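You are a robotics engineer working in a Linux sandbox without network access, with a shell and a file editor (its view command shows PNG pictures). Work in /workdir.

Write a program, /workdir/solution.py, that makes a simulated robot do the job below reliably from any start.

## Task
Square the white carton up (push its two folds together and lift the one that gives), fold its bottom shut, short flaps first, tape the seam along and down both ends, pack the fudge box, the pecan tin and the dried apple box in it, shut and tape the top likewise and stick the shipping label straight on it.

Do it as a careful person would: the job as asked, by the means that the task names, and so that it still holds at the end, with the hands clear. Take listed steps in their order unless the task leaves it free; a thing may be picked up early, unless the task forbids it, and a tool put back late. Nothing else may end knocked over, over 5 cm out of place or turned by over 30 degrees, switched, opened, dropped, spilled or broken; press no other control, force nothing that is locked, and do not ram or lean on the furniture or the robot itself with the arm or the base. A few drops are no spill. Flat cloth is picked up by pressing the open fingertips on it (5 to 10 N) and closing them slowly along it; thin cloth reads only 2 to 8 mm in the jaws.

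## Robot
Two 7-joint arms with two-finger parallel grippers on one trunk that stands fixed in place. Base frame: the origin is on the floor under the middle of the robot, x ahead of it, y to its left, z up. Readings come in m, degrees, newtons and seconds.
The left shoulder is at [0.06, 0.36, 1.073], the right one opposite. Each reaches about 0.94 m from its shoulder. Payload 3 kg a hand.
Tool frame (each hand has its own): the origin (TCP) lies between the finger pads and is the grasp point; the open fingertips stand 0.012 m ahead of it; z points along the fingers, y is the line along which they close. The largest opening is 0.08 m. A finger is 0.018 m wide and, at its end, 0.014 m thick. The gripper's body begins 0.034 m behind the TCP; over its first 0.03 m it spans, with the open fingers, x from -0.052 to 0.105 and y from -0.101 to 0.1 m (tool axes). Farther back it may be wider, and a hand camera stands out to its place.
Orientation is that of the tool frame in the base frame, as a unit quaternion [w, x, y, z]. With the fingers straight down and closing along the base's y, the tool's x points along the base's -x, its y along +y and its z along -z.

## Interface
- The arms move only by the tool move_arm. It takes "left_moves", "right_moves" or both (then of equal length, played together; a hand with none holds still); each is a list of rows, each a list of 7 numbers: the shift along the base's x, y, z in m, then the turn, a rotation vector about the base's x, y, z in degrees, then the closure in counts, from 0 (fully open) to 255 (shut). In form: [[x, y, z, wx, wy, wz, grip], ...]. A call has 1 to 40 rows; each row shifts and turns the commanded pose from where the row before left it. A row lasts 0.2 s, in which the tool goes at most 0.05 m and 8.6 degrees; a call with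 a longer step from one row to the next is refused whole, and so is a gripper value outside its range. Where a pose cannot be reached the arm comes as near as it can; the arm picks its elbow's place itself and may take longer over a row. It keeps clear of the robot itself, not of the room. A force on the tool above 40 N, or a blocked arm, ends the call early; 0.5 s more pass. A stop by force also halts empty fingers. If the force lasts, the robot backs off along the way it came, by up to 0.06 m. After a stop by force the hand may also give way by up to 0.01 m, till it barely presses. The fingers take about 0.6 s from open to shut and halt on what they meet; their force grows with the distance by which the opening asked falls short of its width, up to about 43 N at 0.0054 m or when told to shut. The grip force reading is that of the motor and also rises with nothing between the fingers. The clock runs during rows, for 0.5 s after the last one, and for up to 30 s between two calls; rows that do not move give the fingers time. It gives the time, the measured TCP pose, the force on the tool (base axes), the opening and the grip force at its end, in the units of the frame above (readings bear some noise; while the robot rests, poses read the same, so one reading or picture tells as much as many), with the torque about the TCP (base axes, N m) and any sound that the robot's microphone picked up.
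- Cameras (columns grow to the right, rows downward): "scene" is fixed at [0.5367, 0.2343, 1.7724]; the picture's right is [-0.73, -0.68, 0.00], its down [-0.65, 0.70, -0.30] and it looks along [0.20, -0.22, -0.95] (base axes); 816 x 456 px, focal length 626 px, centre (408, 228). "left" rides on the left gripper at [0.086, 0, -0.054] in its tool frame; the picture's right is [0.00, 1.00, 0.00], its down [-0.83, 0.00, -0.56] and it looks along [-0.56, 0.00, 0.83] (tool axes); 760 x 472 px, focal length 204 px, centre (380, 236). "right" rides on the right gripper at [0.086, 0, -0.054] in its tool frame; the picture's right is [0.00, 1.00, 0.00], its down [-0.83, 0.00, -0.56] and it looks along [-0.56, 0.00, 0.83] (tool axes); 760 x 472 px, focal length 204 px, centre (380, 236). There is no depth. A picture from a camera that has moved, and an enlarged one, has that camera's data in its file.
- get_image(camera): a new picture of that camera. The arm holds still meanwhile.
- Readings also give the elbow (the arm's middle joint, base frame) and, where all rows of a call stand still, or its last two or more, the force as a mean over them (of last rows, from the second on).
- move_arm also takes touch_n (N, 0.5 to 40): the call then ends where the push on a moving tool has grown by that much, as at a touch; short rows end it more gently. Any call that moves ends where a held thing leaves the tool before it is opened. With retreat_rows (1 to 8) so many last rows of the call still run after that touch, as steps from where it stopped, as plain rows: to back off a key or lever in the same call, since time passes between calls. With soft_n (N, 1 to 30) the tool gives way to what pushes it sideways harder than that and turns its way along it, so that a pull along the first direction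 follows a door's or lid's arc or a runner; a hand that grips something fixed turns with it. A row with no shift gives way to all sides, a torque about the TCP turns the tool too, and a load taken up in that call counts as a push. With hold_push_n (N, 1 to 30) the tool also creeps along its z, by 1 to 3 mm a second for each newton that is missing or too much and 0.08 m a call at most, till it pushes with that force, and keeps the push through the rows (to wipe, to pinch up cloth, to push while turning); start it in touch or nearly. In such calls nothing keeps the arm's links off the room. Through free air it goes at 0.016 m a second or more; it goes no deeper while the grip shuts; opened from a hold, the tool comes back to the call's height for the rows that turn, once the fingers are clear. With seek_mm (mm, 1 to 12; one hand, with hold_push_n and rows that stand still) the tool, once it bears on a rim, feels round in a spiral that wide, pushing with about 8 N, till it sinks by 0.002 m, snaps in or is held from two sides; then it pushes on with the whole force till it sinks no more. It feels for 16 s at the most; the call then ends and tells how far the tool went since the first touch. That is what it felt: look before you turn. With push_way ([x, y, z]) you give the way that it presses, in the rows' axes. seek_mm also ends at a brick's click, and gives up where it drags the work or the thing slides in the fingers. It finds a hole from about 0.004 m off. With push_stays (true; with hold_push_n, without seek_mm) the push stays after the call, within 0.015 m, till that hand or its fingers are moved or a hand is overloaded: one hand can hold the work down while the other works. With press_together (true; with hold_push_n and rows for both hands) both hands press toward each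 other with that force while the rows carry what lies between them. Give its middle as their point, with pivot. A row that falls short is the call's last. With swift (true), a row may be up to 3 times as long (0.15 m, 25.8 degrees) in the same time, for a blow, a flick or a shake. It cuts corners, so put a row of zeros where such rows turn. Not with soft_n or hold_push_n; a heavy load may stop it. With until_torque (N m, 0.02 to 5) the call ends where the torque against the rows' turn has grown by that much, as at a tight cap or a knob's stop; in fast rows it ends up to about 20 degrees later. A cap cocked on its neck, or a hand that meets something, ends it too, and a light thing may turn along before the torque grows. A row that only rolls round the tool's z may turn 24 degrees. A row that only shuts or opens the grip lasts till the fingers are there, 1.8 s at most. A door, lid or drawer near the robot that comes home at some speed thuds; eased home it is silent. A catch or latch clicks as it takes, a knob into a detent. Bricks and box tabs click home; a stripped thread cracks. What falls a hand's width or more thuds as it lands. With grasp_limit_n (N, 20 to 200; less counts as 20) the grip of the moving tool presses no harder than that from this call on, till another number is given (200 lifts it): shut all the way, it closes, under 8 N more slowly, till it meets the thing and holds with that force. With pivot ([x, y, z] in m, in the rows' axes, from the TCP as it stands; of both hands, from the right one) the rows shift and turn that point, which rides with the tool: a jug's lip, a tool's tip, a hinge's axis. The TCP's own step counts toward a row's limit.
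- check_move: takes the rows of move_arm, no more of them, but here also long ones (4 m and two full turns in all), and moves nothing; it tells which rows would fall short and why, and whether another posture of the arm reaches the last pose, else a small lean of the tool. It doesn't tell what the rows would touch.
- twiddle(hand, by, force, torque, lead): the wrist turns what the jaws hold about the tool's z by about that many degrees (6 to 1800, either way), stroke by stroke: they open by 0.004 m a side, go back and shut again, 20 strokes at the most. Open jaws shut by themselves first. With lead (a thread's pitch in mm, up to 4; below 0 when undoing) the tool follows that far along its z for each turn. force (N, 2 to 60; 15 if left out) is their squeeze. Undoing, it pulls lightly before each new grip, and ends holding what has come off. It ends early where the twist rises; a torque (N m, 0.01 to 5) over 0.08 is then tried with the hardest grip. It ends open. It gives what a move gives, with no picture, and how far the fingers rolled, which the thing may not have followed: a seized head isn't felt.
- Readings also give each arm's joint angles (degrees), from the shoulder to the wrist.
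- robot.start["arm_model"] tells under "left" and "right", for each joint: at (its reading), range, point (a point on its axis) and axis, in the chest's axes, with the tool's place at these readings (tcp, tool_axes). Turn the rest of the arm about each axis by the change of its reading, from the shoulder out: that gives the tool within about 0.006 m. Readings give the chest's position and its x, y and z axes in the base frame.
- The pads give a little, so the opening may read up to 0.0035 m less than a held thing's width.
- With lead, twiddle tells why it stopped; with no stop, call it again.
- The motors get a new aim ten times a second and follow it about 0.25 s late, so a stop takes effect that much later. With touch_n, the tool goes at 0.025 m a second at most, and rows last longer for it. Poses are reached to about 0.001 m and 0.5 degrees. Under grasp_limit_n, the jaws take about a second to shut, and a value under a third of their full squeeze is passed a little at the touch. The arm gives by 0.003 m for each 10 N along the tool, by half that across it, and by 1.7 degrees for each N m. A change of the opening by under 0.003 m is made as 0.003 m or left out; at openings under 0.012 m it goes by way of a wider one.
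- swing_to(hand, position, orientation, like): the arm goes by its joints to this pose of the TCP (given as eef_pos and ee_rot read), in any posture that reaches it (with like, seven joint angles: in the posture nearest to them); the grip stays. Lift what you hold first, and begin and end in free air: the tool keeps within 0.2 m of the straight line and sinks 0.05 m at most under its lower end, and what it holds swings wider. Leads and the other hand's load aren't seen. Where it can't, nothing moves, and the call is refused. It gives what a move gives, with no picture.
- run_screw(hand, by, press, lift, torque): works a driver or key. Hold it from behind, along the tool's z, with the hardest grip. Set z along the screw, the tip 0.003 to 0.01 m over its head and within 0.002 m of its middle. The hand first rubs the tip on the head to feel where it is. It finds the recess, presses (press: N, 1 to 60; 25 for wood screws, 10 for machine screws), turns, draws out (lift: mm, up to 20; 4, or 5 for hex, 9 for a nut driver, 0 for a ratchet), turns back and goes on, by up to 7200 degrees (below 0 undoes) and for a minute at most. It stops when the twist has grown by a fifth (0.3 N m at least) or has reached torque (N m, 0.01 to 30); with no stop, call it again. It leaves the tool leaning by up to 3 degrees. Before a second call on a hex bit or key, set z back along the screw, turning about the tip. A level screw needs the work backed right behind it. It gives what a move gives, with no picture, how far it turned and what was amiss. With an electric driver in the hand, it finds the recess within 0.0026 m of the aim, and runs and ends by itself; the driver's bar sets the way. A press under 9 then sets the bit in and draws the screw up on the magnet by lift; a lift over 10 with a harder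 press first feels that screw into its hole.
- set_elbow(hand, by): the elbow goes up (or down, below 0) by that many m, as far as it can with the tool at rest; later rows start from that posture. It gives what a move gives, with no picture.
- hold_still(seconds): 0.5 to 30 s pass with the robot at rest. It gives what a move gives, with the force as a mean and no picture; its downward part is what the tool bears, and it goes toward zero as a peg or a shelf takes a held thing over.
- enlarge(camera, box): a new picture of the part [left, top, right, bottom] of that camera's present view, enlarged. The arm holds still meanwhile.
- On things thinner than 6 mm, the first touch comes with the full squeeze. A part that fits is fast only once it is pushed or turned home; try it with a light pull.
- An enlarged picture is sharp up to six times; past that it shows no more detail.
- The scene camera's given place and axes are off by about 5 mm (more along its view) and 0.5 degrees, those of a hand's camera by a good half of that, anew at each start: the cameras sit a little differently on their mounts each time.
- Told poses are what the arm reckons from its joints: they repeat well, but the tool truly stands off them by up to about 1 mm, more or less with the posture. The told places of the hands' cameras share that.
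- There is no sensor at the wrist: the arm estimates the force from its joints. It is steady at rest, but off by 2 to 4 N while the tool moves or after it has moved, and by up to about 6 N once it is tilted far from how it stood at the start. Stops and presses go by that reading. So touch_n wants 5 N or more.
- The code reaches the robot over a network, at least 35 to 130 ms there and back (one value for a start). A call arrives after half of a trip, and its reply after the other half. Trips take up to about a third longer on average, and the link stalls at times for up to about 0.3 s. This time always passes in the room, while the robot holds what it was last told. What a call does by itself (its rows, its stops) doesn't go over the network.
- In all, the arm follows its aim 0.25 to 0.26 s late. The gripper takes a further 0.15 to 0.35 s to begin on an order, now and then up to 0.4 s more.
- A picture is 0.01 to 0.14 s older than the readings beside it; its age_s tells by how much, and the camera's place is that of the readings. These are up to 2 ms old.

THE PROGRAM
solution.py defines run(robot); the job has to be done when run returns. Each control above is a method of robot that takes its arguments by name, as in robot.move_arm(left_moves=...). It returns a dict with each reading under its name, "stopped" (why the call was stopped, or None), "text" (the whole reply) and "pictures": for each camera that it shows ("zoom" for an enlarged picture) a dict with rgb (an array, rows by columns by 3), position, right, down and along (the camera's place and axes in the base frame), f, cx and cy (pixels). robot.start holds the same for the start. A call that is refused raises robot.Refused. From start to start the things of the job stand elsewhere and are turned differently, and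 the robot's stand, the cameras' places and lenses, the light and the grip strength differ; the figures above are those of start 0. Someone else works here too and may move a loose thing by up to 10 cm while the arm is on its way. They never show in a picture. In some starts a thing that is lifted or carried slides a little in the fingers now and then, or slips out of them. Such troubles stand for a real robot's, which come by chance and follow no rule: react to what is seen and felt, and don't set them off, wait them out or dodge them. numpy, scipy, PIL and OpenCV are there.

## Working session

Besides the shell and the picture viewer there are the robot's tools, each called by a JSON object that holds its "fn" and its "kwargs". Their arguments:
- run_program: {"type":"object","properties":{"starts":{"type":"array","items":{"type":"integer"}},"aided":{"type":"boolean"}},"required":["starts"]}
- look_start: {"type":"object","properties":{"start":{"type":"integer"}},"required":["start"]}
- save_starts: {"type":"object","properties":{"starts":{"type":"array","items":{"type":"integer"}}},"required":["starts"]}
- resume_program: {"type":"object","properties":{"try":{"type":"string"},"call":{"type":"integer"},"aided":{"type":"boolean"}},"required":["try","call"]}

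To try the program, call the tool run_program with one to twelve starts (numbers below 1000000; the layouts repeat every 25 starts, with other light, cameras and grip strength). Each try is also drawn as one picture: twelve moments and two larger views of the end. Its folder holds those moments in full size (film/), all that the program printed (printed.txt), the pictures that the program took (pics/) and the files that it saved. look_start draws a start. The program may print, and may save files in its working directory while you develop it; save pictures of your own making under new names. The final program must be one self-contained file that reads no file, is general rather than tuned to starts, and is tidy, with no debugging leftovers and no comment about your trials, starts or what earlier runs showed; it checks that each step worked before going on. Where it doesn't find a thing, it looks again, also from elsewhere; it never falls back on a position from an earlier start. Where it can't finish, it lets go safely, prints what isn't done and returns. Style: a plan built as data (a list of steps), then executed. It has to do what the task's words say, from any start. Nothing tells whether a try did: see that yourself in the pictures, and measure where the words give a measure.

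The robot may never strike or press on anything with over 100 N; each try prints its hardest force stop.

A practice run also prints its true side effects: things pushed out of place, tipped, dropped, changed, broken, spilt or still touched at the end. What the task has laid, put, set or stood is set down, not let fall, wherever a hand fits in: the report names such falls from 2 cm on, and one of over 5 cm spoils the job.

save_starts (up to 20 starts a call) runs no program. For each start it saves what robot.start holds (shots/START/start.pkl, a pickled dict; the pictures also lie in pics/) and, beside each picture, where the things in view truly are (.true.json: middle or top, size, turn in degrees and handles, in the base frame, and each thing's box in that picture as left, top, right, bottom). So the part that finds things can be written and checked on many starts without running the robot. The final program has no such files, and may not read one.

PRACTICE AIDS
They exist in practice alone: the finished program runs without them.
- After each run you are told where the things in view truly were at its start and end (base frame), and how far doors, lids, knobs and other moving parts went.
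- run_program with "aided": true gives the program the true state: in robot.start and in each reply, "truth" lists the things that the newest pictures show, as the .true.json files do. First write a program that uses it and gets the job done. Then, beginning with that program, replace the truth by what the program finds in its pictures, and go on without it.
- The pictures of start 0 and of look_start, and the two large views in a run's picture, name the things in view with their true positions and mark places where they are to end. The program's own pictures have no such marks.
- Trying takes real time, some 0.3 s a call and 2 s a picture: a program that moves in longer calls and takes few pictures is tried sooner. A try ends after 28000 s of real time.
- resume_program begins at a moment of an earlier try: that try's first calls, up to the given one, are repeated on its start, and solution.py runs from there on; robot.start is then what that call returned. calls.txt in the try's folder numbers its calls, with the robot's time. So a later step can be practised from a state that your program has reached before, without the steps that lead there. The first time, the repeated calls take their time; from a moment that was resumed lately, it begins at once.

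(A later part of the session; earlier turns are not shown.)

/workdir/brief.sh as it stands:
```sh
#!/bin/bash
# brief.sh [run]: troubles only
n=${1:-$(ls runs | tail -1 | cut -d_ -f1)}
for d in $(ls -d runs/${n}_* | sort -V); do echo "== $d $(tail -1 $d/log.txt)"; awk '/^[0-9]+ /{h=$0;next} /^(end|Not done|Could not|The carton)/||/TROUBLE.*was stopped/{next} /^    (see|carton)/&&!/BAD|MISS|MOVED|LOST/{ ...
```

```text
truly, at the start (base frame, m): fudge box middle [0.646, -0.033, 0.758], turned 176.0 degrees; white carton inside top [0.654, 0.344, 0.818], turned -75.0 degrees; pecan tin middle [0.815, 0.08, 0.771], turned -21.0 degrees; dried apple box middle [0.734, -0.157, 0.76], turned 37.0 degrees; shipping label middle [0.867, -0.047, 0.815], turned -106.0 degrees; white carton left bottom flap middle [0.606, 0.367, 0.748], turned to 0.0 degrees (shut 90.0, open 0.0); white carton front bottom flap middle [0.612, 0.332, 0.742], turned to 0.0 degrees (shut 90.0, open 0.0); white carton left wall middle [0.688, 0.389, 0.748], turned to 2.0 degrees (shut 90.0, open 0.0); white carton back bottom flap middle [0.651, 0.187, 0.751], turned to 0.0 degrees (shut 90.0, open 0.0); white carton left top flap middle [0.77, 0.412, 0.748], turned to 0.0 degrees (shut 90.0, open 0.0); white carton front top flap middle [0.783, 0.379, 0.742], turned to 0.0 degrees (shut 90.0, open 0.0); white carton right bottom flap middle [0.664, 0.154, 0.744], turned to -0.0 degrees (shut 90.0, open 0.0); white carton back wall middle [0.737, 0.211, 0.751], turned to 178.0 degrees (shut 90.0, open 0.0)
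truly, at the end (base frame, m): white carton middle [0.575, 0.148, 0.866], turned -84.0 degrees; fudge box middle [0.7, -0.308, 0.758], turned 174.0 degrees; pecan tin middle [0.622, -0.19, 0.771], turned -39.0 degrees; dried apple box middle [0.739, -0.191, 0.76], turned 39.0 degrees; shipping label middle [0.867, -0.047, 0.815], turned -106.0 degrees
truly, parts that move: white carton left bottom flap turns from 90 (shut) to 0 (open) degrees: 0 at the start, 0 to 108.6 on the way, 88.8 at the end; white carton front bottom flap turns from 90 (shut) to 0 (open) degrees: 0 at the start, -4.6 to 90.3 on the way, 52.9 at the end; white carton left wall turns from 90 (shut) to 0 (open) degrees: 2 at the start, 2 to 93.5 on the way, 87.4 at the end; white carton back bottom flap turns from 90 (shut) to 0 (open) degrees: 0 at the start, -1.2 to 90.3 on the way, 53.1 at the end; white carton left top flap turns from 90 (shut) to 0 (open) degrees: 0 at the start, -0.1 to 0 on the way, -0.1 at the end; white carton front top flap turns from 90 (shut) to 0 (open) degrees: 0 at the start, 0 to 2.1 on the way, 1.9 at the end; white carton right bottom flap turns from 90 (shut) to 0 (open) degrees: -0 at the start, -0 to 106.9 on the way, 88.8 at the end; white carton back wall turns from 90 (shut) to 0 (open) degrees: 178 at the start, 86.5 to 178 on the way, 92.6 at the end

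start 167: the program ran to its end; ended at 1204 s after 571 calls; force stops 0; side effects: none; picture: runs/076_start167/film.png
truly, at the start (base frame, m): fudge box middle [0.6, -0.06, 0.758], turned -78.0 degrees; white carton inside top [0.632, 0.312, 0.818], turned -88.0 degrees; pecan tin middle [0.698, -0.054, 0.771], turned 30.0 degrees; dried apple box middle [0.642, -0.17, 0.76], turned -85.0 degrees; shipping label middle [0.861, -0.013, 0.815], turned -98.0 degrees; white carton left bottom flap middle [0.591, 0.345, 0.748], turned to 0.0 degrees (shut 90.0, open 0.0); white carton front bottom flap middle [0.588, 0.31, 0.742], turned to 0.0 degrees (shut 90.0, open 0.0); white carton left wall middle [0.675, 0.348, 0.748], turned to 2.0 degrees (shut 90.0, open 0.0); white carton back bottom flap middle [0.593, 0.16, 0.751], turned to 0.0 degrees (shut 90.0, open 0.0); white carton left top flap middle [0.76, 0.351, 0.748], turned to 0.0 degrees (shut 90.0, open 0.0); white carton front top flap middle [0.765, 0.317, 0.742], turned to 0.0 degrees (shut 90.0, open 0.0); white carton back wall middle [0.682, 0.164, 0.751], turned to 178.0 degrees (shut 90.0, open 0.0); label feeder middle [0.886, -0.017, 0.777], turned -98.0 degrees; white carton right bottom flap middle [0.598, 0.125, 0.744], turned to -0.0 degrees (shut 90.0, open 0.0); blue tape gun middle [0.642, 0.657, 0.769], turned -19.0 degrees; white carton right wall middle [0.683, 0.128, 0.744], turned to 2.0 degrees (shut 90.0, open 0.0)
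truly, at the end (base frame, m): white carton middle [0.696, 0.212, 0.792], turned -94.0 degrees; shipping label middle [0.591, 0.202, 0.845], turned -3.0 degrees; white carton left top flap middle [0.626, 0.287, 0.839], turned to 89.9 degrees (shut 90.0, open 0.0); white carton right top flap middle [0.613, 0.14, 0.839], turned to 89.9 degrees (shut 90.0, open 0.0); white carton left wall middle [0.626, 0.325, 0.792], turned to 87.4 degrees (shut 90.0, open 0.0); white carton right wall middle [0.612, 0.102, 0.792], turned to 87.4 degrees (shut 90.0, open 0.0); white carton back top flap middle [0.581, 0.213, 0.843], turned to 90.2 degrees (shut 90.0, open 0.0); white carton front top flap middle [0.658, 0.214, 0.843], turned to 90.2 degrees (shut 90.0, open 0.0); blue tape gun middle [0.636, 0.651, 0.769], turned -21.0 degrees; white carton back wall middle [0.543, 0.215, 0.792], turned to 92.6 degrees (shut 90.0, open 0.0); leaflet middle [0.951, 0.339, 0.873], turned -72.0 degrees; label feeder middle [0.886, -0.017, 0.777], turned -98.0 degrees
truly, parts that move: white carton left bottom flap turns from 90 (shut) to 0 (open) degrees: 0 at the start, 0 to 108 on the way, 89.7 at the end; white carton front bottom flap turns from 90 (shut) to 0 (open) degrees: 0 at the start, -3.6 to 90.3 on the way, 90 at the end; white carton left wall turns from 90 (shut) to 0 (open) degrees: 2 at the start, 2 to 94.3 on the way, 87.4 at the end; white carton back bottom flap turns from 90 (shut) to 0 (open) degrees: 0 at the start, -2.8 to 90.3 on the way, 90 at the end; white carton left top flap turns from 90 (shut) to 0 (open) degrees: 0 at the start, -123.9 to 101 on the way, 89.9 at the end; white carton front top flap turns from 90 (shut) to 0 (open) degrees: 0 at the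 start, -35.9 to 90.3 on the way, 90.2 at the end; white carton back wall turns from 90 (shut) to 0 (open) degrees: 178 at the start, 85.7 to 178 on the way, 92.6 at the end; white carton right bottom flap turns from 90 (shut) to 0 (open) degrees: -0 at the start, -0 to 106.9 on the way, 89.7 at the end

start 168: the program ran to its end; ended at 853 s after 428 calls; force stops 0; side effects: none; picture: runs/076_start168/film.png
truly, at the start (base frame, m): fudge box middle [0.859, -0.114, 0.758], turned -53.0 degrees; white carton inside top [0.604, 0.412, 0.818], turned -82.0 degrees; pecan tin middle [0.763, 0.104, 0.771], turned -73.0 degrees; dried apple box middle [0.74, -0.175, 0.76], turned 114.0 degrees; shipping label middle [0.896, 0.067, 0.815], turned -78.0 degrees; white carton front bottom flap middle [0.56, 0.406, 0.742], turned to 0.0 degrees (shut 90.0, open 0.0); white carton left bottom flap middle [0.559, 0.441, 0.748], turned to 0.0 degrees (shut 90.0, open 0.0); white carton back bottom flap middle [0.58, 0.257, 0.751], turned to 0.0 degrees (shut 90.0, open 0.0); white carton right bottom flap middle [0.589, 0.223, 0.744], turned to -0.0 degrees (shut 90.0, open 0.0); white carton left wall middle [0.643, 0.453, 0.748], turned to 2.0 degrees (shut 90.0, open 0.0); white carton back wall middle [0.668, 0.269, 0.751], turned to 178.0 degrees (shut 90.0, open 0.0); white carton left top flap middle [0.728, 0.464, 0.748], turned to 0.0 degrees (shut 90.0, open 0.0); white carton front top flap middle [0.736, 0.43, 0.742], turned to 0.0 degrees (shut 90.0, open 0.0); white carton back top flap middle [0.756, 0.281, 0.751], turned to 0.0 degrees (shut 90.0, open 0.0)
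truly, at the end (base frame, m): white carton middle [0.6, 0.222, 0.792], turned 96.0 degrees; fudge box middle [0.663, 0.281, 0.765], turned 6.0 degrees; pecan tin middle [0.667, 0.222, 0.774], turned -51.0 degrees; dried apple box middle [0.658, 0.284, 0.803], turned 96.0 degrees; shipping label middle [0.896, 0.067, 0.815], turned -78.0 degrees; white carton left top flap middle [0.682, 0.159, 0.84], turned to 88.7 degrees (shut 90.0, open 0.0); white carton front top flap middle [0.629, 0.225, 0.868], turned to 49.6 degrees (shut 90.0, open 0.0); white carton back top flap middle [0.723, 0.241, 0.868], turned to 49.4 degrees (shut 90.0, open 0.0); white carton left wall middle [0.688, 0.121, 0.792], turned to 87.4 degrees (shut 90.0, open 0.0); white carton right top flap middle [0.67, 0.306, 0.84], turned to 88.7 degrees (shut 90.0, open 0.0); white carton right wall middle [0.665, 0.344, 0.792], turned to 87.4 degrees (shut 90.0, open 0.0); white carton back wall middle [0.752, 0.244, 0.792], turned to 92.6 degrees (shut 90.0, open 0.0); white carton left bottom flap middle [0.682, 0.159, 0.745], turned to 89.7 degrees (shut 90.0, open 0.0); white carton back bottom flap middle [0.714, 0.24, 0.742], turned to 90.0 degrees (shut 90.0, open 0.0); blue tape gun middle [0.629, 0.705, 0.769], turned -7.0 degrees; label feeder middle [0.921, 0.072, 0.777], turned -78.0 degrees
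truly, parts that move: white carton front bottom flap turns from 90 (shut) to 0 (open) degrees: 0 at the start, -3.5 to 90.3 on the way, 90 at the end; white carton left bottom flap turns from 90 (shut) to 0 (open) degrees: 0 at the start, 0 to 108.3 on the way, 89.7 at the end; white carton back bottom flap turns from 90 (shut) to 0 (open) degrees: 0 at the start, -1.4 to 90.3 on the way, 90 at the end; white carton right bottom flap turns from 90 (shut) to 0 (open) degrees: -0 at the start, -0 to 106 on the way, 89.7 at the end; white carton left wall turns from 90 (shut) to 0 (open) degrees: 2 at the start, 2 to 94.2 on the way, 87.4 at the end; white carton back wall turns from 90 (shut) to 0 (open) degrees: 178 at the start, 85.8 to 178 on the way, 92.6 at the end; white carton left top flap turns from 90 (shut) to 0 (open) degrees: 0 at the start, -126 to 94.5 on the way, 88.7 at the end; white carton front top flap turns from 90 (shut) to 0 (open) degrees: 0 at the start, -42.8 to 85.6 on the way, 49.6 at the end

start 169: the program ran to its end; ended at 1119 s after 502 calls; force stops 0; side effects: none; picture: runs/076_start169/film.png
truly, at the start (base frame, m): fudge box middle [0.652, -0.141, 0.758], turned 3.0 degrees; white carton inside top [0.596, 0.305, 0.818], turned -82.0 degrees; pecan tin middle [0.723, -0.012, 0.771], turned -122.0 degrees; dried apple box middle [0.774, -0.154, 0.76], turned 91.0 degrees; shipping label middle [0.871, -0.069, 0.815], turned -74.0 degrees; white carton left bottom flap middle [0.551, 0.334, 0.748], turned to 0.0 degrees (shut 90.0, open 0.0); white carton front bottom flap middle [0.552, 0.299, 0.742], turned to 0.0 degrees (shut 90.0, open 0.0); white carton left wall middle [0.635, 0.346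, 0.748], turned to 2.0 degrees (shut 90.0, open 0.0); white carton back bottom flap middle [0.572, 0.15, 0.751], turned to 0.0 degrees (shut 90.0, open 0.0); white carton right bottom flap middle [0.581, 0.116, 0.744], turned to -0.0 degrees (shut 90.0, open 0.0); white carton back wall middle [0.66, 0.163, 0.751], turned to 178.0 degrees (shut 90.0, open 0.0); white carton left top flap middle [0.719, 0.357, 0.748], turned to 0.0 degrees (shut 90.0, open 0.0); white carton front top flap middle [0.728, 0.323, 0.742], turned to 0.0 degrees (shut 90.0, open 0.0); white carton right wall middle [0.665, 0.128, 0.744], turned to 2.0 degrees (shut 90.0, open 0.0); white carton back top flap middle [0.748, 0.175, 0.751], turned to 0.0 degrees (shut 90.0, open 0.0)
truly, at the end (base frame, m): white carton middle [0.737, 0.112, 0.792], turned -94.0 degrees; shipping label middle [0.628, 0.103, 0.845], turned -3.0 degrees; white carton right top flap middle [0.654, 0.04, 0.839], turned to 89.9 degrees (shut 90.0, open 0.0); white carton right wall middle [0.653, 0.002, 0.792], turned to 87.4 degrees (shut 90.0, open 0.0); white carton left top flap middle [0.667, 0.187, 0.839], turned to 89.9 degrees (shut 90.0, open 0.0); white carton left wall middle [0.668, 0.225, 0.792], turned to 87.4 degrees (shut 90.0, open 0.0); white carton back top flap middle [0.622, 0.113, 0.843], turned to 90.2 degrees (shut 90.0, open 0.0); white carton front top flap middle [0.699, 0.115, 0.843], turned to 90.2 degrees (shut 90.0, open 0.0); white carton back wall middle [0.584, 0.116, 0.792], turned to 92.6 degrees (shut 90.0, open 0.0); white carton back bottom flap middle [0.622, 0.113, 0.742], turned to 90.0 degrees (shut 90.0, open 0.0); leaflet middle [1.038, 0.334, 0.873], turned -99.0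 degrees; white carton front bottom flap middle [0.699, 0.115, 0.742], turned to 90.0 degrees (shut 90.0, open 0.0); label feeder middle [0.896, -0.062, 0.777], turned -74.0 degrees; blue tape gun middle [0.732, 0.693, 0.769], turned 14.0 degrees
truly, parts that move: white carton left bottom flap turns from 90 (shut) to 0 (open) degrees: 0 at the start, 0 to 108.3 on the way, 89.7 at the end; white carton front bottom flap turns from 90 (shut) to 0 (open) degrees: 0 at the start, -5.8 to 90.3 on the way, 90 at the end; white carton left wall turns from 90 (shut) to 0 (open) degrees: 2 at the start, 2 to 93.7 on the way, 87.4 at the end; white carton back bottom flap turns from 90 (shut) to 0 (open) degrees: 0 at the start, -1.3 to 90.3 on the way, 90 at the end; white carton right bottom flap turns from 90 (shut) to 0 (open) degrees: -0 at the start, -0 to 106.6 on the way, 89.7 at the end; white carton back wall turns from 90 (shut) to 0 (open) degrees: 178 at the start, 86.3 to 178 on the way, 92.6 at the end; white carton left top flap turns from 90 (shut) to 0 (open) degrees: 0 at the start, -124.3 to 101.4 on the way, 89.9 at the end; white carton front top flap turns from 90 (shut) to 0 (open) degrees: 0 at the start, -36.4 to 90.3 on the way, 90.2 at the end

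start 170: the program ran to its end; ended at 1309 s after 566 calls; force stops 0; side effects: none; picture: runs/076_start170/film.png
truly, at the start (base frame, m): white carton middle [0.659, 0.304, 0.742], turned 111.0 degrees; fudge box middle [0.625, 0.081, 0.758], turned 106.0 degrees; white carton inside top [0.701, 0.32, 0.818], turned 111.0 degrees; pecan tin middle [0.804, -0.048, 0.771], turned 113.0 degrees; dried apple box middle [0.689, -0.113, 0.76], turned 78.0 degrees; shipping label middle [0.749, 0.098, 0.815], turned -101.0 degrees; white carton back top flap middle [0.522, 0.411, 0.751], turned to 0.0 degrees (shut 90.0, open 0.0); white carton back wall middle [0.605, 0.444, 0.751], turned to 178.0 degrees (shut 90.0, open 0.0); white carton back bottom flap middle [0.688, 0.476, 0.751], turned to 0.0 degrees (shut 90.0, open 0.0); white carton front top flap middle [0.577, 0.272, 0.742], turned to 0.0 degrees (shut 90.0, open 0.0); white carton left top flap middle [0.593, 0.24, 0.748], turned to 0.0 degrees (shut 90.0, open 0.0); white carton left wall middle [0.672, 0.271, 0.748], turned to 2.0 degrees (shut 90.0, open 0.0); label feeder middle [0.774, 0.093, 0.777], turned -101.0 degrees; white carton front bottom flap middle [0.742, 0.336, 0.742], turned to 0.0 degrees (shut 90.0, open 0.0); white carton left bottom flap middle [0.751, 0.302, 0.748], turned to 0.0 degrees (shut 90.0, open 0.0)
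truly, at the end (base frame, m): white carton middle [0.671, 0.328, 0.792], turned -97.0 degrees; shipping label middle [0.569, 0.326, 0.845], turned -7.0 degrees; white carton right top flap middle [0.583, 0.261, 0.839], turned to 89.8 degrees (shut 90.0, open 0.0); white carton left top flap middle [0.605, 0.407, 0.839], turned to 89.8 degrees (shut 90.0, open 0.0); white carton left wall middle [0.609, 0.445, 0.792], turned to 87.4 degrees (shut 90.0, open 0.0); white carton right wall middle [0.58, 0.223, 0.792], turned to 87.4 degrees (shut 90.0, open 0.0); blue tape gun middle [0.761, 0.677, 0.769], turned -6.0 degrees; white carton back top flap middle [0.556, 0.336, 0.843], turned to 90.2 degrees (shut 90.0, open 0.0); white carton front top flap middle [0.633, 0.333, 0.843], turned to 90.1 degrees (shut 90.0, open 0.0); white carton back wall middle [0.518, 0.341, 0.792], turned to 92.6 degrees (shut 90.0, open 0.0); label feeder middle [0.774, 0.093, 0.777], turned -101.0 degrees
truly, parts that move: white carton back top flap turns from 90 (shut) to 0 (open) degrees: 0 at the start, -17.1 to 90.3 on the way, 90.2 at the end; white carton back wall turns from 90 (shut) to 0 (open) degrees: 178 at the start, 83.6 to 178 on the way, 92.6 at the end; white carton back bottom flap turns from 90 (shut) to 0 (open) degrees: 0 at the start, -1.9 to 90.3 on the way, 90 at the end; white carton front top flap turns from 90 (shut) to 0 (open) degrees: 0 at the start, -36.2 to 90.3 on the way, 90.1 at the end; white carton left top flap turns from 90 (shut) to 0 (open) degrees: 0 at the start, -126.1 to 100.9 on the way, 89.8 at the end; white carton left wall turns from 90 (shut) to 0 (open) degrees: 2 at the start, 2 to 96.4 on the way, 87.4 at the end; white carton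 front bottom flap turns from 90 (shut) to 0 (open) degrees: 0 at the start, -2.7 to 90.3 on the way, 90 at the end; white carton left bottom flap turns from 90 (shut) to 0 (open) degrees: 0 at the start, 0 to 107.2 on the way, 89.7 at the end

start 171: the program ran to its end; ended at 1511 s after 704 calls; force stops 0; side effects: none; picture: runs/076_start171/film.png
truly, at the start (base frame, m): fudge box middle [0.665, -0.154, 0.758], turned -131.0 degrees; white carton inside top [0.655, 0.284, 0.818], turned -88.0 degrees; pecan tin middle [0.559, -0.082, 0.771], turned 67.0 degrees; dried apple box middle [0.768, -0.215, 0.76], turned -170.0 degrees; shipping label middle [0.815, -0.086, 0.815], turned -88.0 degrees; white carton left bottom flap middle [0.613, 0.318, 0.748], turned to 0.0 degrees (shut 90.0, open 0.0); white carton front bottom flap middle [0.61, 0.283, 0.742], turned to 0.0 degrees (shut 90.0, open 0.0); white carton back bottom flap middle [0.615, 0.133, 0.751], turned to 0.0 degrees (shut 90.0, open 0.0); white carton left wall middle [0.698, 0.321, 0.748], turned to 2.0 degrees (shut 90.0, open 0.0); white carton back wall middle [0.704, 0.136, 0.751], turned to 178.0 degrees (shut 90.0, open 0.0); white carton left top flap middle [0.783, 0.323, 0.748], turned to 0.0 degrees (shut 90.0, open 0.0)
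truly, at the end (base frame, m): white carton middle [0.709, 0.117, 0.792], turned -98.0 degrees; shipping label middle [0.606, 0.114, 0.845], turned -9.0 degrees; white carton right top flap middle [0.621, 0.051, 0.839], turned to 89.9 degrees (shut 90.0, open 0.0); white carton left top flap middle [0.645, 0.197, 0.839], turned to 89.9 degrees (shut 90.0, open 0.0); white carton right wall middle [0.618, 0.013, 0.792], turned to 87.4 degrees (shut 90.0, open 0.0); white carton left wall middle [0.648, 0.235, 0.792], turned to 87.4 degrees (shut 90.0, open 0.0); white carton back top flap middle [0.594, 0.126, 0.843], turned to 90.2 degrees (shut 90.0, open 0.0); white carton front top flap middle [0.672, 0.122, 0.843], turned to 90.2 degrees (shut 90.0, open 0.0); white carton back wall middle [0.556, 0.131, 0.792], turned to 92.6 degrees (shut 90.0, open 0.0); blue tape gun middle [0.721, 0.599, 0.769], turned -4.0 degrees; white carton back bottom flap middle [0.594, 0.126, 0.742], turned to 90.0 degrees (shut 90.0, open 0.0); label feeder middle [0.841, -0.085, 0.777], turned -88.0 degrees; leaflet middle [1.035, 0.221, 0.873], turned -88.0 degrees
truly, parts that move: white carton left bottom flap turns from 90 (shut) to 0 (open) degrees: 0 at the start, 0 to 108 on the way, 89.7 at the end; white carton front bottom flap turns from 90 (shut) to 0 (open) degrees: 0 at the start, -3.2 to 90.3 on the way, 90 at the end; white carton back bottom flap turns from 90 (shut) to 0 (open) degrees: 0 at the start, -3 to 90.3 on the way, 90 at the end; white carton left wall turns from 90 (shut) to 0 (open) degrees: 2 at the start, 2 to 93.8 on the way, 87.4 at the end; white carton back wall turns from 90 (shut) to 0 (open) degrees: 178 at the start, 86.2 to 178 on the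 way, 92.6 at the end; white carton left top flap turns from 90 (shut) to 0 (open) degrees: 0 at the start, -127.1 to 101.2 on the way, 89.9 at the end; white carton front top flap turns from 90 (shut) to 0 (open) degrees: 0 at the start, -40.3 to 90.3 on the way, 90.2 at the end; white carton back top flap turns from 90 (shut) to 0 (open) degrees: 0 at the start, -17.5 to 90.3 on the way, 90.2 at the end

start 172: the program ran to its end; ended at 1165 s after 568 calls; force stops 0; side effects: none; picture: runs/076_start172/film.png
truly, at the start (base frame, m): white carton middle [0.68, 0.305, 0.742], turned -74.0 degrees; fudge box middle [0.623, -0.069, 0.758], turned 161.0 degrees; white carton inside top [0.637, 0.293, 0.818], turned -74.0 degrees; pecan tin middle [0.63, -0.171, 0.771], turned 110.0 degrees; dried apple box middle [0.793, -0.2, 0.76], turned 81.0 degrees; shipping label middle [0.79, -0.022, 0.815], turned -91.0 degrees; white carton left bottom flap middle [0.589, 0.315, 0.748], turned to 0.0 degrees (shut 90.0, open 0.0); white carton front bottom flap middle [0.595, 0.281, 0.742], turned to 0.0 degrees (shut 90.0, open 0.0); white carton left wall middle [0.671, 0.339, 0.748], turned to 2.0 degrees (shut 90.0, open 0.0); white carton left top flap middle [0.752, 0.363, 0.748], turned to 0.0 degrees (shut 90.0, open 0.0); white carton front top flap middle [0.766, 0.33, 0.742], turned to 0.0 degrees (shut 90.0, open 0.0); white carton back bottom flap middle [0.637, 0.137, 0.751], turned to 0.0 degrees (shut 90.0, open 0.0); blue tape gun middle [0.732, 0.653, 0.769], turned -13.0 degrees; white carton back wall middle [0.722, 0.161, 0.751], turned to 178.0 degrees (shut 90.0, open 0.0); white carton right bottom flap middle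 [0.65, 0.104, 0.744], turned to -0.0 degrees (shut 90.0, open 0.0); white carton right wall middle [0.732, 0.127, 0.744], turned to 2.0 degrees (shut 90.0, open 0.0)
truly, at the end (base frame, m): white carton middle [0.716, 0.183, 0.792], turned -98.0 degrees; shipping label middle [0.613, 0.179, 0.845], turned -8.0 degrees; white carton left top flap middle [0.651, 0.263, 0.839], turned to 89.9 degrees (shut 90.0, open 0.0); white carton right top flap middle [0.628, 0.117, 0.839], turned to 89.9 degrees (shut 90.0, open 0.0); white carton left wall middle [0.655, 0.301, 0.792], turned to 87.4 degrees (shut 90.0, open 0.0); white carton right wall middle [0.624, 0.079, 0.792], turned to 87.4 degrees (shut 90.0, open 0.0); white carton back top flap middle [0.601, 0.192, 0.843], turned to 90.2 degrees (shut 90.0, open 0.0); white carton front top flap middle [0.678, 0.188, 0.843], turned to 90.2 degrees (shut 90.0, open 0.0); white carton back wall middle [0.563, 0.198, 0.792], turned to 92.6 degrees (shut 90.0, open 0.0); blue tape gun middle [0.734, 0.653, 0.769], turned -13.0 degrees; white carton back bottom flap middle [0.601, 0.192, 0.742], turned to 90.0 degrees (shut 90.0, open 0.0); label feeder middle [0.816, -0.022, 0.777], turned -91.0 degrees; leaflet middle [1.026, 0.315, 0.873], turned -74.0 degrees
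truly, parts that move: white carton left bottom flap turns from 90 (shut) to 0 (open) degrees: 0 at the start, 0 to 109.3 on the way, 89.7 at the end; white carton front bottom flap turns from 90 (shut) to 0 (open) degrees: 0 at the start, -3.7 to 90.3 on the way, 90 at the end; white carton left wall turns from 90 (shut) to 0 (open) degrees: 2 at the start, 2 to 94.5 on the way, 87.4 at the end; white carton left top flap turns from 90 (shut) to 0 (open) degrees: 0 at the start, -126.4 to 101.2 on the way, 89.9 at the end; white carton front top flap turns from 90 (shut) to 0 (open) degrees: 0 at the start, -35.8 to 90.3 on the way, 90.2 at the end; white carton back bottom flap turns from 90 (shut) to 0 (open) degrees: 0 at the start, -2.4 to 90.3 on the way, 90 at the end; white carton back wall turns from 90 (shut) to 0 (open) degrees: 178 at the start, 85.5 to 178 on the way, 92.6 at the end; white carton right bottom flap turns from 90 (shut) to 0 (open) degrees: -0 at the start, -0 to 105.9 on the way, 89.7 at the end

start 173: the program ran to its end; ended at 1189 s after 562 calls; force stops 0; side effects: none; picture: runs/076_start173/film.png
truly, at the start (base frame, m): fudge box middle [0.533, -0.323, 0.758], turned -120.0 degrees; white carton inside top [0.664, 0.105, 0.818], turned -106.0 degrees; pecan tin middle [0.549, -0.19, 0.771], turned 29.0 degrees; dried apple box middle [0.662, -0.412, 0.76], turned 108.0 degrees; shipping label middle [0.695, -0.249, 0.815], turned -103.0 degrees; label feeder middle [0.72, -0.255, 0.777], turned -103.0 degrees; white carton left bottom flap middle [0.635, 0.15, 0.748], turned to 0.0 degrees (shut 90.0, open 0.0); white carton front bottom flap middle [0.622, 0.118, 0.742], turned to 0.0 degrees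 (shut 90.0, open 0.0); white carton left wall middle [0.717, 0.127, 0.748], turned to 2.0 degrees (shut 90.0, open 0.0); white carton right bottom flap middle [0.575, -0.061, 0.744], turned to -0.0 degrees (shut 90.0, open 0.0); white carton right wall middle [0.656, -0.085, 0.744], turned to 2.0 degrees (shut 90.0, open 0.0); blue tape gun middle [0.822, 0.323, 0.769], turned -18.0 degrees; white carton back bottom flap middle [0.581, -0.027, 0.751], turned to 0.0 degrees (shut 90.0, open 0.0); white carton left top flap middle [0.798, 0.104, 0.748], turned to 0.0 degrees (shut 90.0, open 0.0); white carton back wall middle [0.666, -0.051, 0.751], turned to 178.0 degrees (shut 90.0, open 0.0); white carton front top flap middle [0.793, 0.069, 0.742], turned to 0.0 degrees (shut 90.0, open 0.0)
truly, at the end (base frame, m): white carton middle [0.703, 0.087, 0.792], turned -103.0 degrees; shipping label middle [0.599, 0.091, 0.845], turned -13.0 degrees; white carton right top flap middle [0.609, 0.029, 0.839], turned to 89.9 degrees (shut 90.0, open 0.0); white carton left top flap middle [0.645, 0.172, 0.839], turned to 89.9 degrees (shut 90.0, open 0.0); white carton right wall middle [0.602, -0.008, 0.792], turned to 87.4 degrees (shut 90.0, open 0.0); white carton left wall middle [0.651, 0.21, 0.792], turned to 87.4 degrees (shut 90.0, open 0.0); blue tape gun middle [0.822, 0.322, 0.769], turned -18.0 degrees; white carton back top flap middle [0.589, 0.106, 0.843], turned to 90.2 degrees (shut 90.0, open 0.0); white carton front top flap middle [0.665, 0.095, 0.843], turned to 90.2 degrees (shut 90.0, open 0.0); white carton back wall middle [0.551, 0.114, 0.792], turned to 92.6 degrees (shut 90.0, open 0.0); label feeder middle [0.72, -0.255, 0.777], turned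 -103.0 degrees; white carton front bottom flap middle [0.665, 0.095, 0.742], turned to 90.0 degrees (shut 90.0, open 0.0)
truly, parts that move: white carton left bottom flap turns from 90 (shut) to 0 (open) degrees: 0 at the start, 0 to 109 on the way, 89.7 at the end; white carton front bottom flap turns from 90 (shut) to 0 (open) degrees: 0 at the start, -3.3 to 90.3 on the way, 90 at the end; white carton left wall turns from 90 (shut) to 0 (open) degrees: 2 at the start, 2 to 94 on the way, 87.4 at the end; white carton right bottom flap turns from 90 (shut) to 0 (open) degrees: -0 at the start, -0 to 105.4 on the way, 89.7 at the end; white carton right wall turns from 90 (shut) to 0 (open) degrees: 2 at the start, 2 to 87.5 on the way, 87.4 at the end; white carton back bottom flap turns from 90 (shut) to 0 (open) degrees: 0 at the start, -1.9 to 90.3 on the way, 90 at the end; white carton left top flap turns from 90 (shut) to 0 (open) degrees: 0 at the start, -126.5 to 101 on the way, 89.9 at the end; white carton back wall turns from 90 (shut) to 0 (open) degrees: 178 at the start, 86 to 178 on the way, 92.6 at the end

start 174: the program ran to its end; ended at 762 s after 269 calls; force stops 0; side effects: gift gun on the floor; picture: runs/076_start174/film.png
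truly, at the start (base frame, m): fudge box middle [0.66, -0.112, 0.758], turned -179.0 degrees; white carton inside top [0.668, 0.237, 0.818], turned -105.0 degrees; pecan tin middle [0.642, -0.259, 0.771], turned -105.0 degrees; dried apple box middle [0.762, -0.257, 0.76], turned -178.0 degrees; shipping label middle [0.868, -0.127, 0.815], turned -83.0 degrees; white carton left bottom flap middle [0.638, 0.282, 0.748], turned to 0.0 degrees (shut 90.0, open 0.0); white carton front bottom flap middle [0.625, 0.249, 0.742], turned to 0.0 degrees (shut 90.0, open 0.0); white carton left wall middle [0.72, 0.26, 0.748], turned to 2.0 degrees (shut 90.0, open 0.0); white carton left top flap middle [0.802, 0.239, 0.748], turned to 0.0 degrees (shut 90.0, open 0.0); white carton back bottom flap middle [0.588, 0.104, 0.751], turned to 0.0 degrees (shut 90.0, open 0.0); white carton front top flap middle [0.797, 0.204, 0.742], turned to 0.0 degrees (shut 90.0, open 0.0); white carton back wall middle [0.674, 0.081, 0.751], turned to 178.0 degrees (shut 90.0, open 0.0); white carton right bottom flap middle [0.583, 0.069, 0.744], turned to -0.0 degrees (shut 90.0, open 0.0); white carton right wall middle [0.665, 0.047, 0.744], turned to 2.0 degrees (shut 90.0, open 0.0); white carton back top flap middle [0.76, 0.059, 0.751], turned to 0.0 degrees (shut 90.0, open 0.0); white carton right top flap middle [0.747, 0.026, 0.744], turned to -0.0 degrees (shut 90.0, open 0.0)
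truly, at the end (base frame, m): white carton middle [0.553, 0.129, 0.866], turned -77.0 degrees; fudge box middle [0.62, -0.372, 0.758], turned -179.0 degrees; white carton inside top [0.628, 0.147, 0.911], turned -77.0 degrees; pecan tin middle [0.642, -0.259, 0.771], turned -105.0 degrees; dried apple box middle [0.762, -0.257, 0.76], turned -178.0 degrees; shipping label middle [0.868, -0.127, 0.815], turned -83.0 degrees
truly, parts that move: white carton left bottom flap turns from 90 (shut) to 0 (open) degrees: 0 at the start, 0 to 110.2 on the way, 90 at the end; white carton front bottom flap turns from 90 (shut) to 0 (open) degrees: 0 at the start, -2.9 to 90.3 on the way, 90.3 at the end; white carton left wall turns from 90 (shut) to 0 (open) degrees: 2 at the start, 2 to 94.4 on the way, 87.4 at the end; white carton left top flap turns from 90 (shut) to 0 (open) degrees: 0 at the start, -0.1 to 1.2 on the way, 1.2 at the end; white carton back bottom flap turns from 90 (shut) to 0 (open) degrees: 0 at the start, -2.8 to 90.3 on the way, 90.3 at the end; white carton front top flap turns from 90 (shut) to 0 (open) degrees: 0 at the start, 0 to 1.8 on the way, 1.1 at the end; white carton back wall turns from 90 (shut) to 0 (open) degrees: 178 at the start, 85.6 to 178 on the way, 92.6 at the end; white carton right bottom flap turns from 90 (shut) to 0 (open) degrees: -0 at the start, -0 to 107.1 on the way, 90 at the end
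```

```bash
cd /workdir; W=170 ./brief.sh 076 | cut -c1-190 | head -90
```

```text
== runs/076_start163 end @495 1108s
== runs/076_start164 end @558 1160s
15 pack the dried apple box @290 591s
   ! 298 608s mo carry:1419<pack:1996 |r p[583 -160 238] w42.9 F[-0 1 -0] q[-40 19 66 122 -32 54 -78] stopped in row 12 (right hand): the held thing left the tool; the co
    see 314 dried apple box [0 -1 -1]  [0. 0. 0. 0.] MOVED [20 143] 37 LOST? c[ 0.577 -0.201  0.76 ] size[0.05  0.085 0.04 ]
15 pack the dried apple box @317 630s
   ! 324 646s mo take:1404<pack:1993 |r p[576 -201 60] w42.9 F[1 1 0] q[-19 34 36 124 -54 40 -50] stopped in row 2 (right hand): the held thing left the tool; the command
    see 340 dried apple box [1 -0 0]  [0. 0. 0. 0.] LOST? c[ 0.575 -0.201  0.76 ] size[0.05  0.085 0.04 ]
== runs/076_start165 end @576 1210s
4 fold the bottom's short flaps @74 173s
    carton 86 [ 0.657  0.168 -0.771] [87 -1 -0 92 92]  err [-3 -1 0 0 1 -31 -1 -2] [0.38 0.01 0.08] BAD
6 tape one half of the bottom @109 241s
   ! 126 268s mo carry:1419<roll_tape:1924 |l p[786 506 86] w0.0 F[-1 -2 0] q[3 49 -21 90 75 42 59] |r p[654 80 196] w30.4 F[-2 -1 7] q[17 37 15 96 70 41 63] stopped in r
    see 143 tape gun [1 0 -1]  [0. 0. 0. 0.] LOST? c[0.842 0.469 0.769] size[0.307 0.125 0.058]
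8 tape the other half of the bottom @215 460s
   ! 229 487s mo carry:1419<roll_tape:1924 |l p[738 485 180] w0.0 F[-2 -4 0] q[-33 37 11 102 82 62 -70] stopped in row 19 (left hand): the held thing left the tool; the c
    see 245 tape gun [3 0 0]  [0. 0. 0. 0.] MOVED [-120 -97] -110 LOST? c[0.769 0.386 0.769] size[0.307 0.125 0.058]
== runs/076_start166     see tape gun False
1 make room @3 3s
   ! 15 38s mo carry:1419<set_down:1432 |l p[697 -85 161] w34.9 F[3 0 0] q[2 60 51 74 -56 58 -134] stopped in row 7 (left hand): the held thing left the tool; the command
    see 30 pecan tin [2 -1 0]  [ 0.003 -0.875  2.625  0.   ] MOVED [-94 -150] 0 LOST? c[ 0.719 -0.068  0.771] size[0.056 0.056 0.062]
1 make room @33 59s
   TROUBLE 119 Trouble('the carton does not slide to where there is room')
6 tape one half of the bottom @186 382s
   ! 202 410s mo roll_tape:1925<tape_half:1953 |l p[694 454 400] w0.0 F[5 1 0] q[-96 58 94 125 3 17 -21] stopped in row 6 (left hand): the held thing left the tool; the c
== runs/076_start167 end @571 1203s
15 pack the dried apple box @287 588s
    see 293 dried apple box [1 2 0]   MOVED [-11 -94] -2
20 tape the other half of the top @412 858s
   TROUBLE 459 Trouble('the tape has not stuck')
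20 tape the other half of the top @465 957s
   TROUBLE 479 Trouble('the tape gun is not in the hand')
    see 495 tape gun [0 2 1]  [0. 0. 0. 0.] LOST? c[0.638 0.652 0.769] size[0.307 0.125 0.058]
== runs/076_start168 end @428 853s
18 tape one half of the top @353 758s
   TROUBLE 358 Trouble('the long flaps have caught on each other')
18 tape one half of the top @366 774s
   TROUBLE 371 Trouble('the long flaps have caught on each other')
18 tape one half of the top @379 790s
   TROUBLE 384 Trouble('the long flaps have caught on each other')
18 tape one half of the top @392 806s
   TROUBLE 397 Trouble('the long flaps have caught on each other')
18 tape one half of the top @405 822s
   TROUBLE 410 Trouble('the long flaps have caught on each other')
18 tape one half of the top @418 838s
   TROUBLE 423 Trouble('the long flaps have caught on each other')
== runs/076_start169 end @502 1119s
== runs/076_start170 end @566 1308s
1 make room @3 3s
    see 11 pecan tin [1 2 0]   MOVED [-18 -52] 0
   ! 44 110s mo lower:1426<set_down:1433 |l p[696 752 60] w0.0 F[0 -1 0] q[-60 61 36 78 -34 47 -37] stopped in row 5 (left hand): the held thing left the tool; the comman
   TROUBLE 45 Trouble('the tape gun has not come down flat')
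14 pack the pecan tin @307 693s
   ! 316 718s mo carry:1419<pack:1996 |l p[643 -208 180] w42.9 F[-1 1 -2] q[23 63 43 56 -49 65 -132] stopped in row 3 (left hand): the held thing left the tool; the comma
    see 332 pecan tin [-2 0 0]  [0. 0. 0. 0.] MOVED [8 -15] 0 LOST? c[ 0.649 -0.223  0.771] size[0.056 0.056 0.062]
20 tape the other half of the top @467 1074s
   ! 521 1181s mo lower:1426<set_down:1433 |l p[715 729 55] w0.0 F[-1 1 -0] q[-36 52 5 86 42 32 90] stopped in row 6 (left hand): the held thing left the tool; the comman
   TROUBLE 522 Trouble('the tape gun has not come down flat')
    see 537 tape gun [4 2 0]  [0. 0. 0. 0.] MOVED [-12 -37] 18 LOST? c[0.761 0.677 0.769] size[0.307 0.125 0.058]
== runs/076_start171 end @704 1511s
1 make room @3 3s
   ! 38 91s mo carry:1419<set_down:1432 |l p[677 617 82] w0.0 F[0 -1 0] q[-57 46 36 102 -31 37 -29] stopped in row 5 (left hand): the held thing left the tool; the comman
    see 53 tape gun [3 1 0]  [0. 0. 0. 0.] MOVED [2 -24] -8 LOST? c[0.717 0.582 0.769] size[0.307 0.125 0.058]
1 make room @56 129s
   ! 64 146s mo carry:1419<set_down:1432 |l p[674 620 78] w0.0 F[-1 -2 -0] q[-58 46 36 102 -31 38 -34] stopped in row 4 (left hand): the held thing left the tool; the com
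    see 79 tape gun [2 2 0]  [0. 0. 0. 0.] LOST? c[0.711 0.574 0.769] size[0.307 0.125 0.058]
13 pack the fudge box @315 641s
   ! 323 664s mo carry:1419<pack:1996 |r p[648 10 249] w28.2 F[-1 -1 2] q[21 33 21 86 -34 70 -122] stopped in row 14 (right hand): the held thing left the tool; the comma
    see 338 fudge box [-2 -0 0]  [0. 0. 0. 0.] MOVED [-64 226] 4 LOST? c[ 0.637 -0.107  0.758] size[0.1   0.052 0.036]
13 pack the fudge box @341 689s
    see 358 fudge box [-2 -1 1]   MOVED [5 21] 26
18 tape one half of the top @440 931s
   ! 455 962s mo carry:1419<roll_tape:1924 |l p[734 510 147] w0.0 F[-1 -0 -3] q[-76 66 64 107 4 26 14] |r p[650 47 121] w30.4 F[2 -0 8] q[-2 47 39 102 68 22 56] stopped i
    see 471 tape gun [-2 4 -0]  [0. 0. 0. 0.] MOVED [16 -148] -94 LOST? c[0.77  0.491 0.769] size[0.307 0.125 0.058]
18 tape one half of the top @474 1008s
   ! 502 1073s mo carry:1419<roll_tape:1924 |l p[747 489 144] w0.0 F[-1 1 -2] q[-69 63 60 101 13 34 1] |r p[650 49 122] w30.1 F[2 0 8] q[0 46 36 101 70 24 55] stopped in 
    see 518 tape gun [-2 2 -0]  [0. 0. 0. 0.] MOVED [14 -100] -82 LOST? c[0.792 0.437 0.769] size[0.307 0.125 0.058]
== runs/076_start172 end @568 1164s
7 turn the carton round @144 307s
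    carton 154 [ 0.625  0.198 85.896] [87 90 90 90 90]  err [1 -0 0 0 -0 0 0 -105] [0.69 0.02 0.02] BAD
    carton 163 [  0.623   0.2   179.229] [87 90 90 90 90]  err [-2 -1 1 -0 -0 0 0 -31] [0.8  0.01 0.  ] BAD
8 tape the other half of the bottom @163 367s
   ! 178 392s mo carry:1419<roll_tape:1924 |l p[682 614 103] w0.0 F[-1 1 -3] q[7 42 -38 107 92 51 33] stopped in row 7 (left hand): the held thing left the tool; the comm
    see 195 tape gun [-3 4 -1]  [0. 0. 0. 0.] MOVED [-14 -58] -41 LOST? c[0.723 0.619 0.769] size[0.307 0.125 0.058]
15 pack the dried apple box @310 672s
   ! 317 685s mo take:1404<pack:1993 |r p[794 -197 60] w44.3 F[1 0 -2] q[12 68 0 48 4 76 19] stopped in row 2 (right hand): the held thing left the tool; the commanded po
    see 335 dried apple box [-3 1 -1]  [0. 0. 0. 0.] LOST? c[ 0.795 -0.197  0.76 ] size[0.05  0.085 0.04 ]
15 pack the dried apple box @338 710s
   ! 346 728s mo carry:1419<pack:1996 |r p[793 -197 206] w28.4 F[-1 1 -2] q[-14 44 36 84 -36 52 -140] stopped in row 4 (right hand): the held thing left the tool; the com
    see 361 dried apple box [-2 1 1]  [0. 0. 0. 0.] LOST? c[ 0.79  -0.199  0.76 ] size[0.05  0.085 0.04 ]
```

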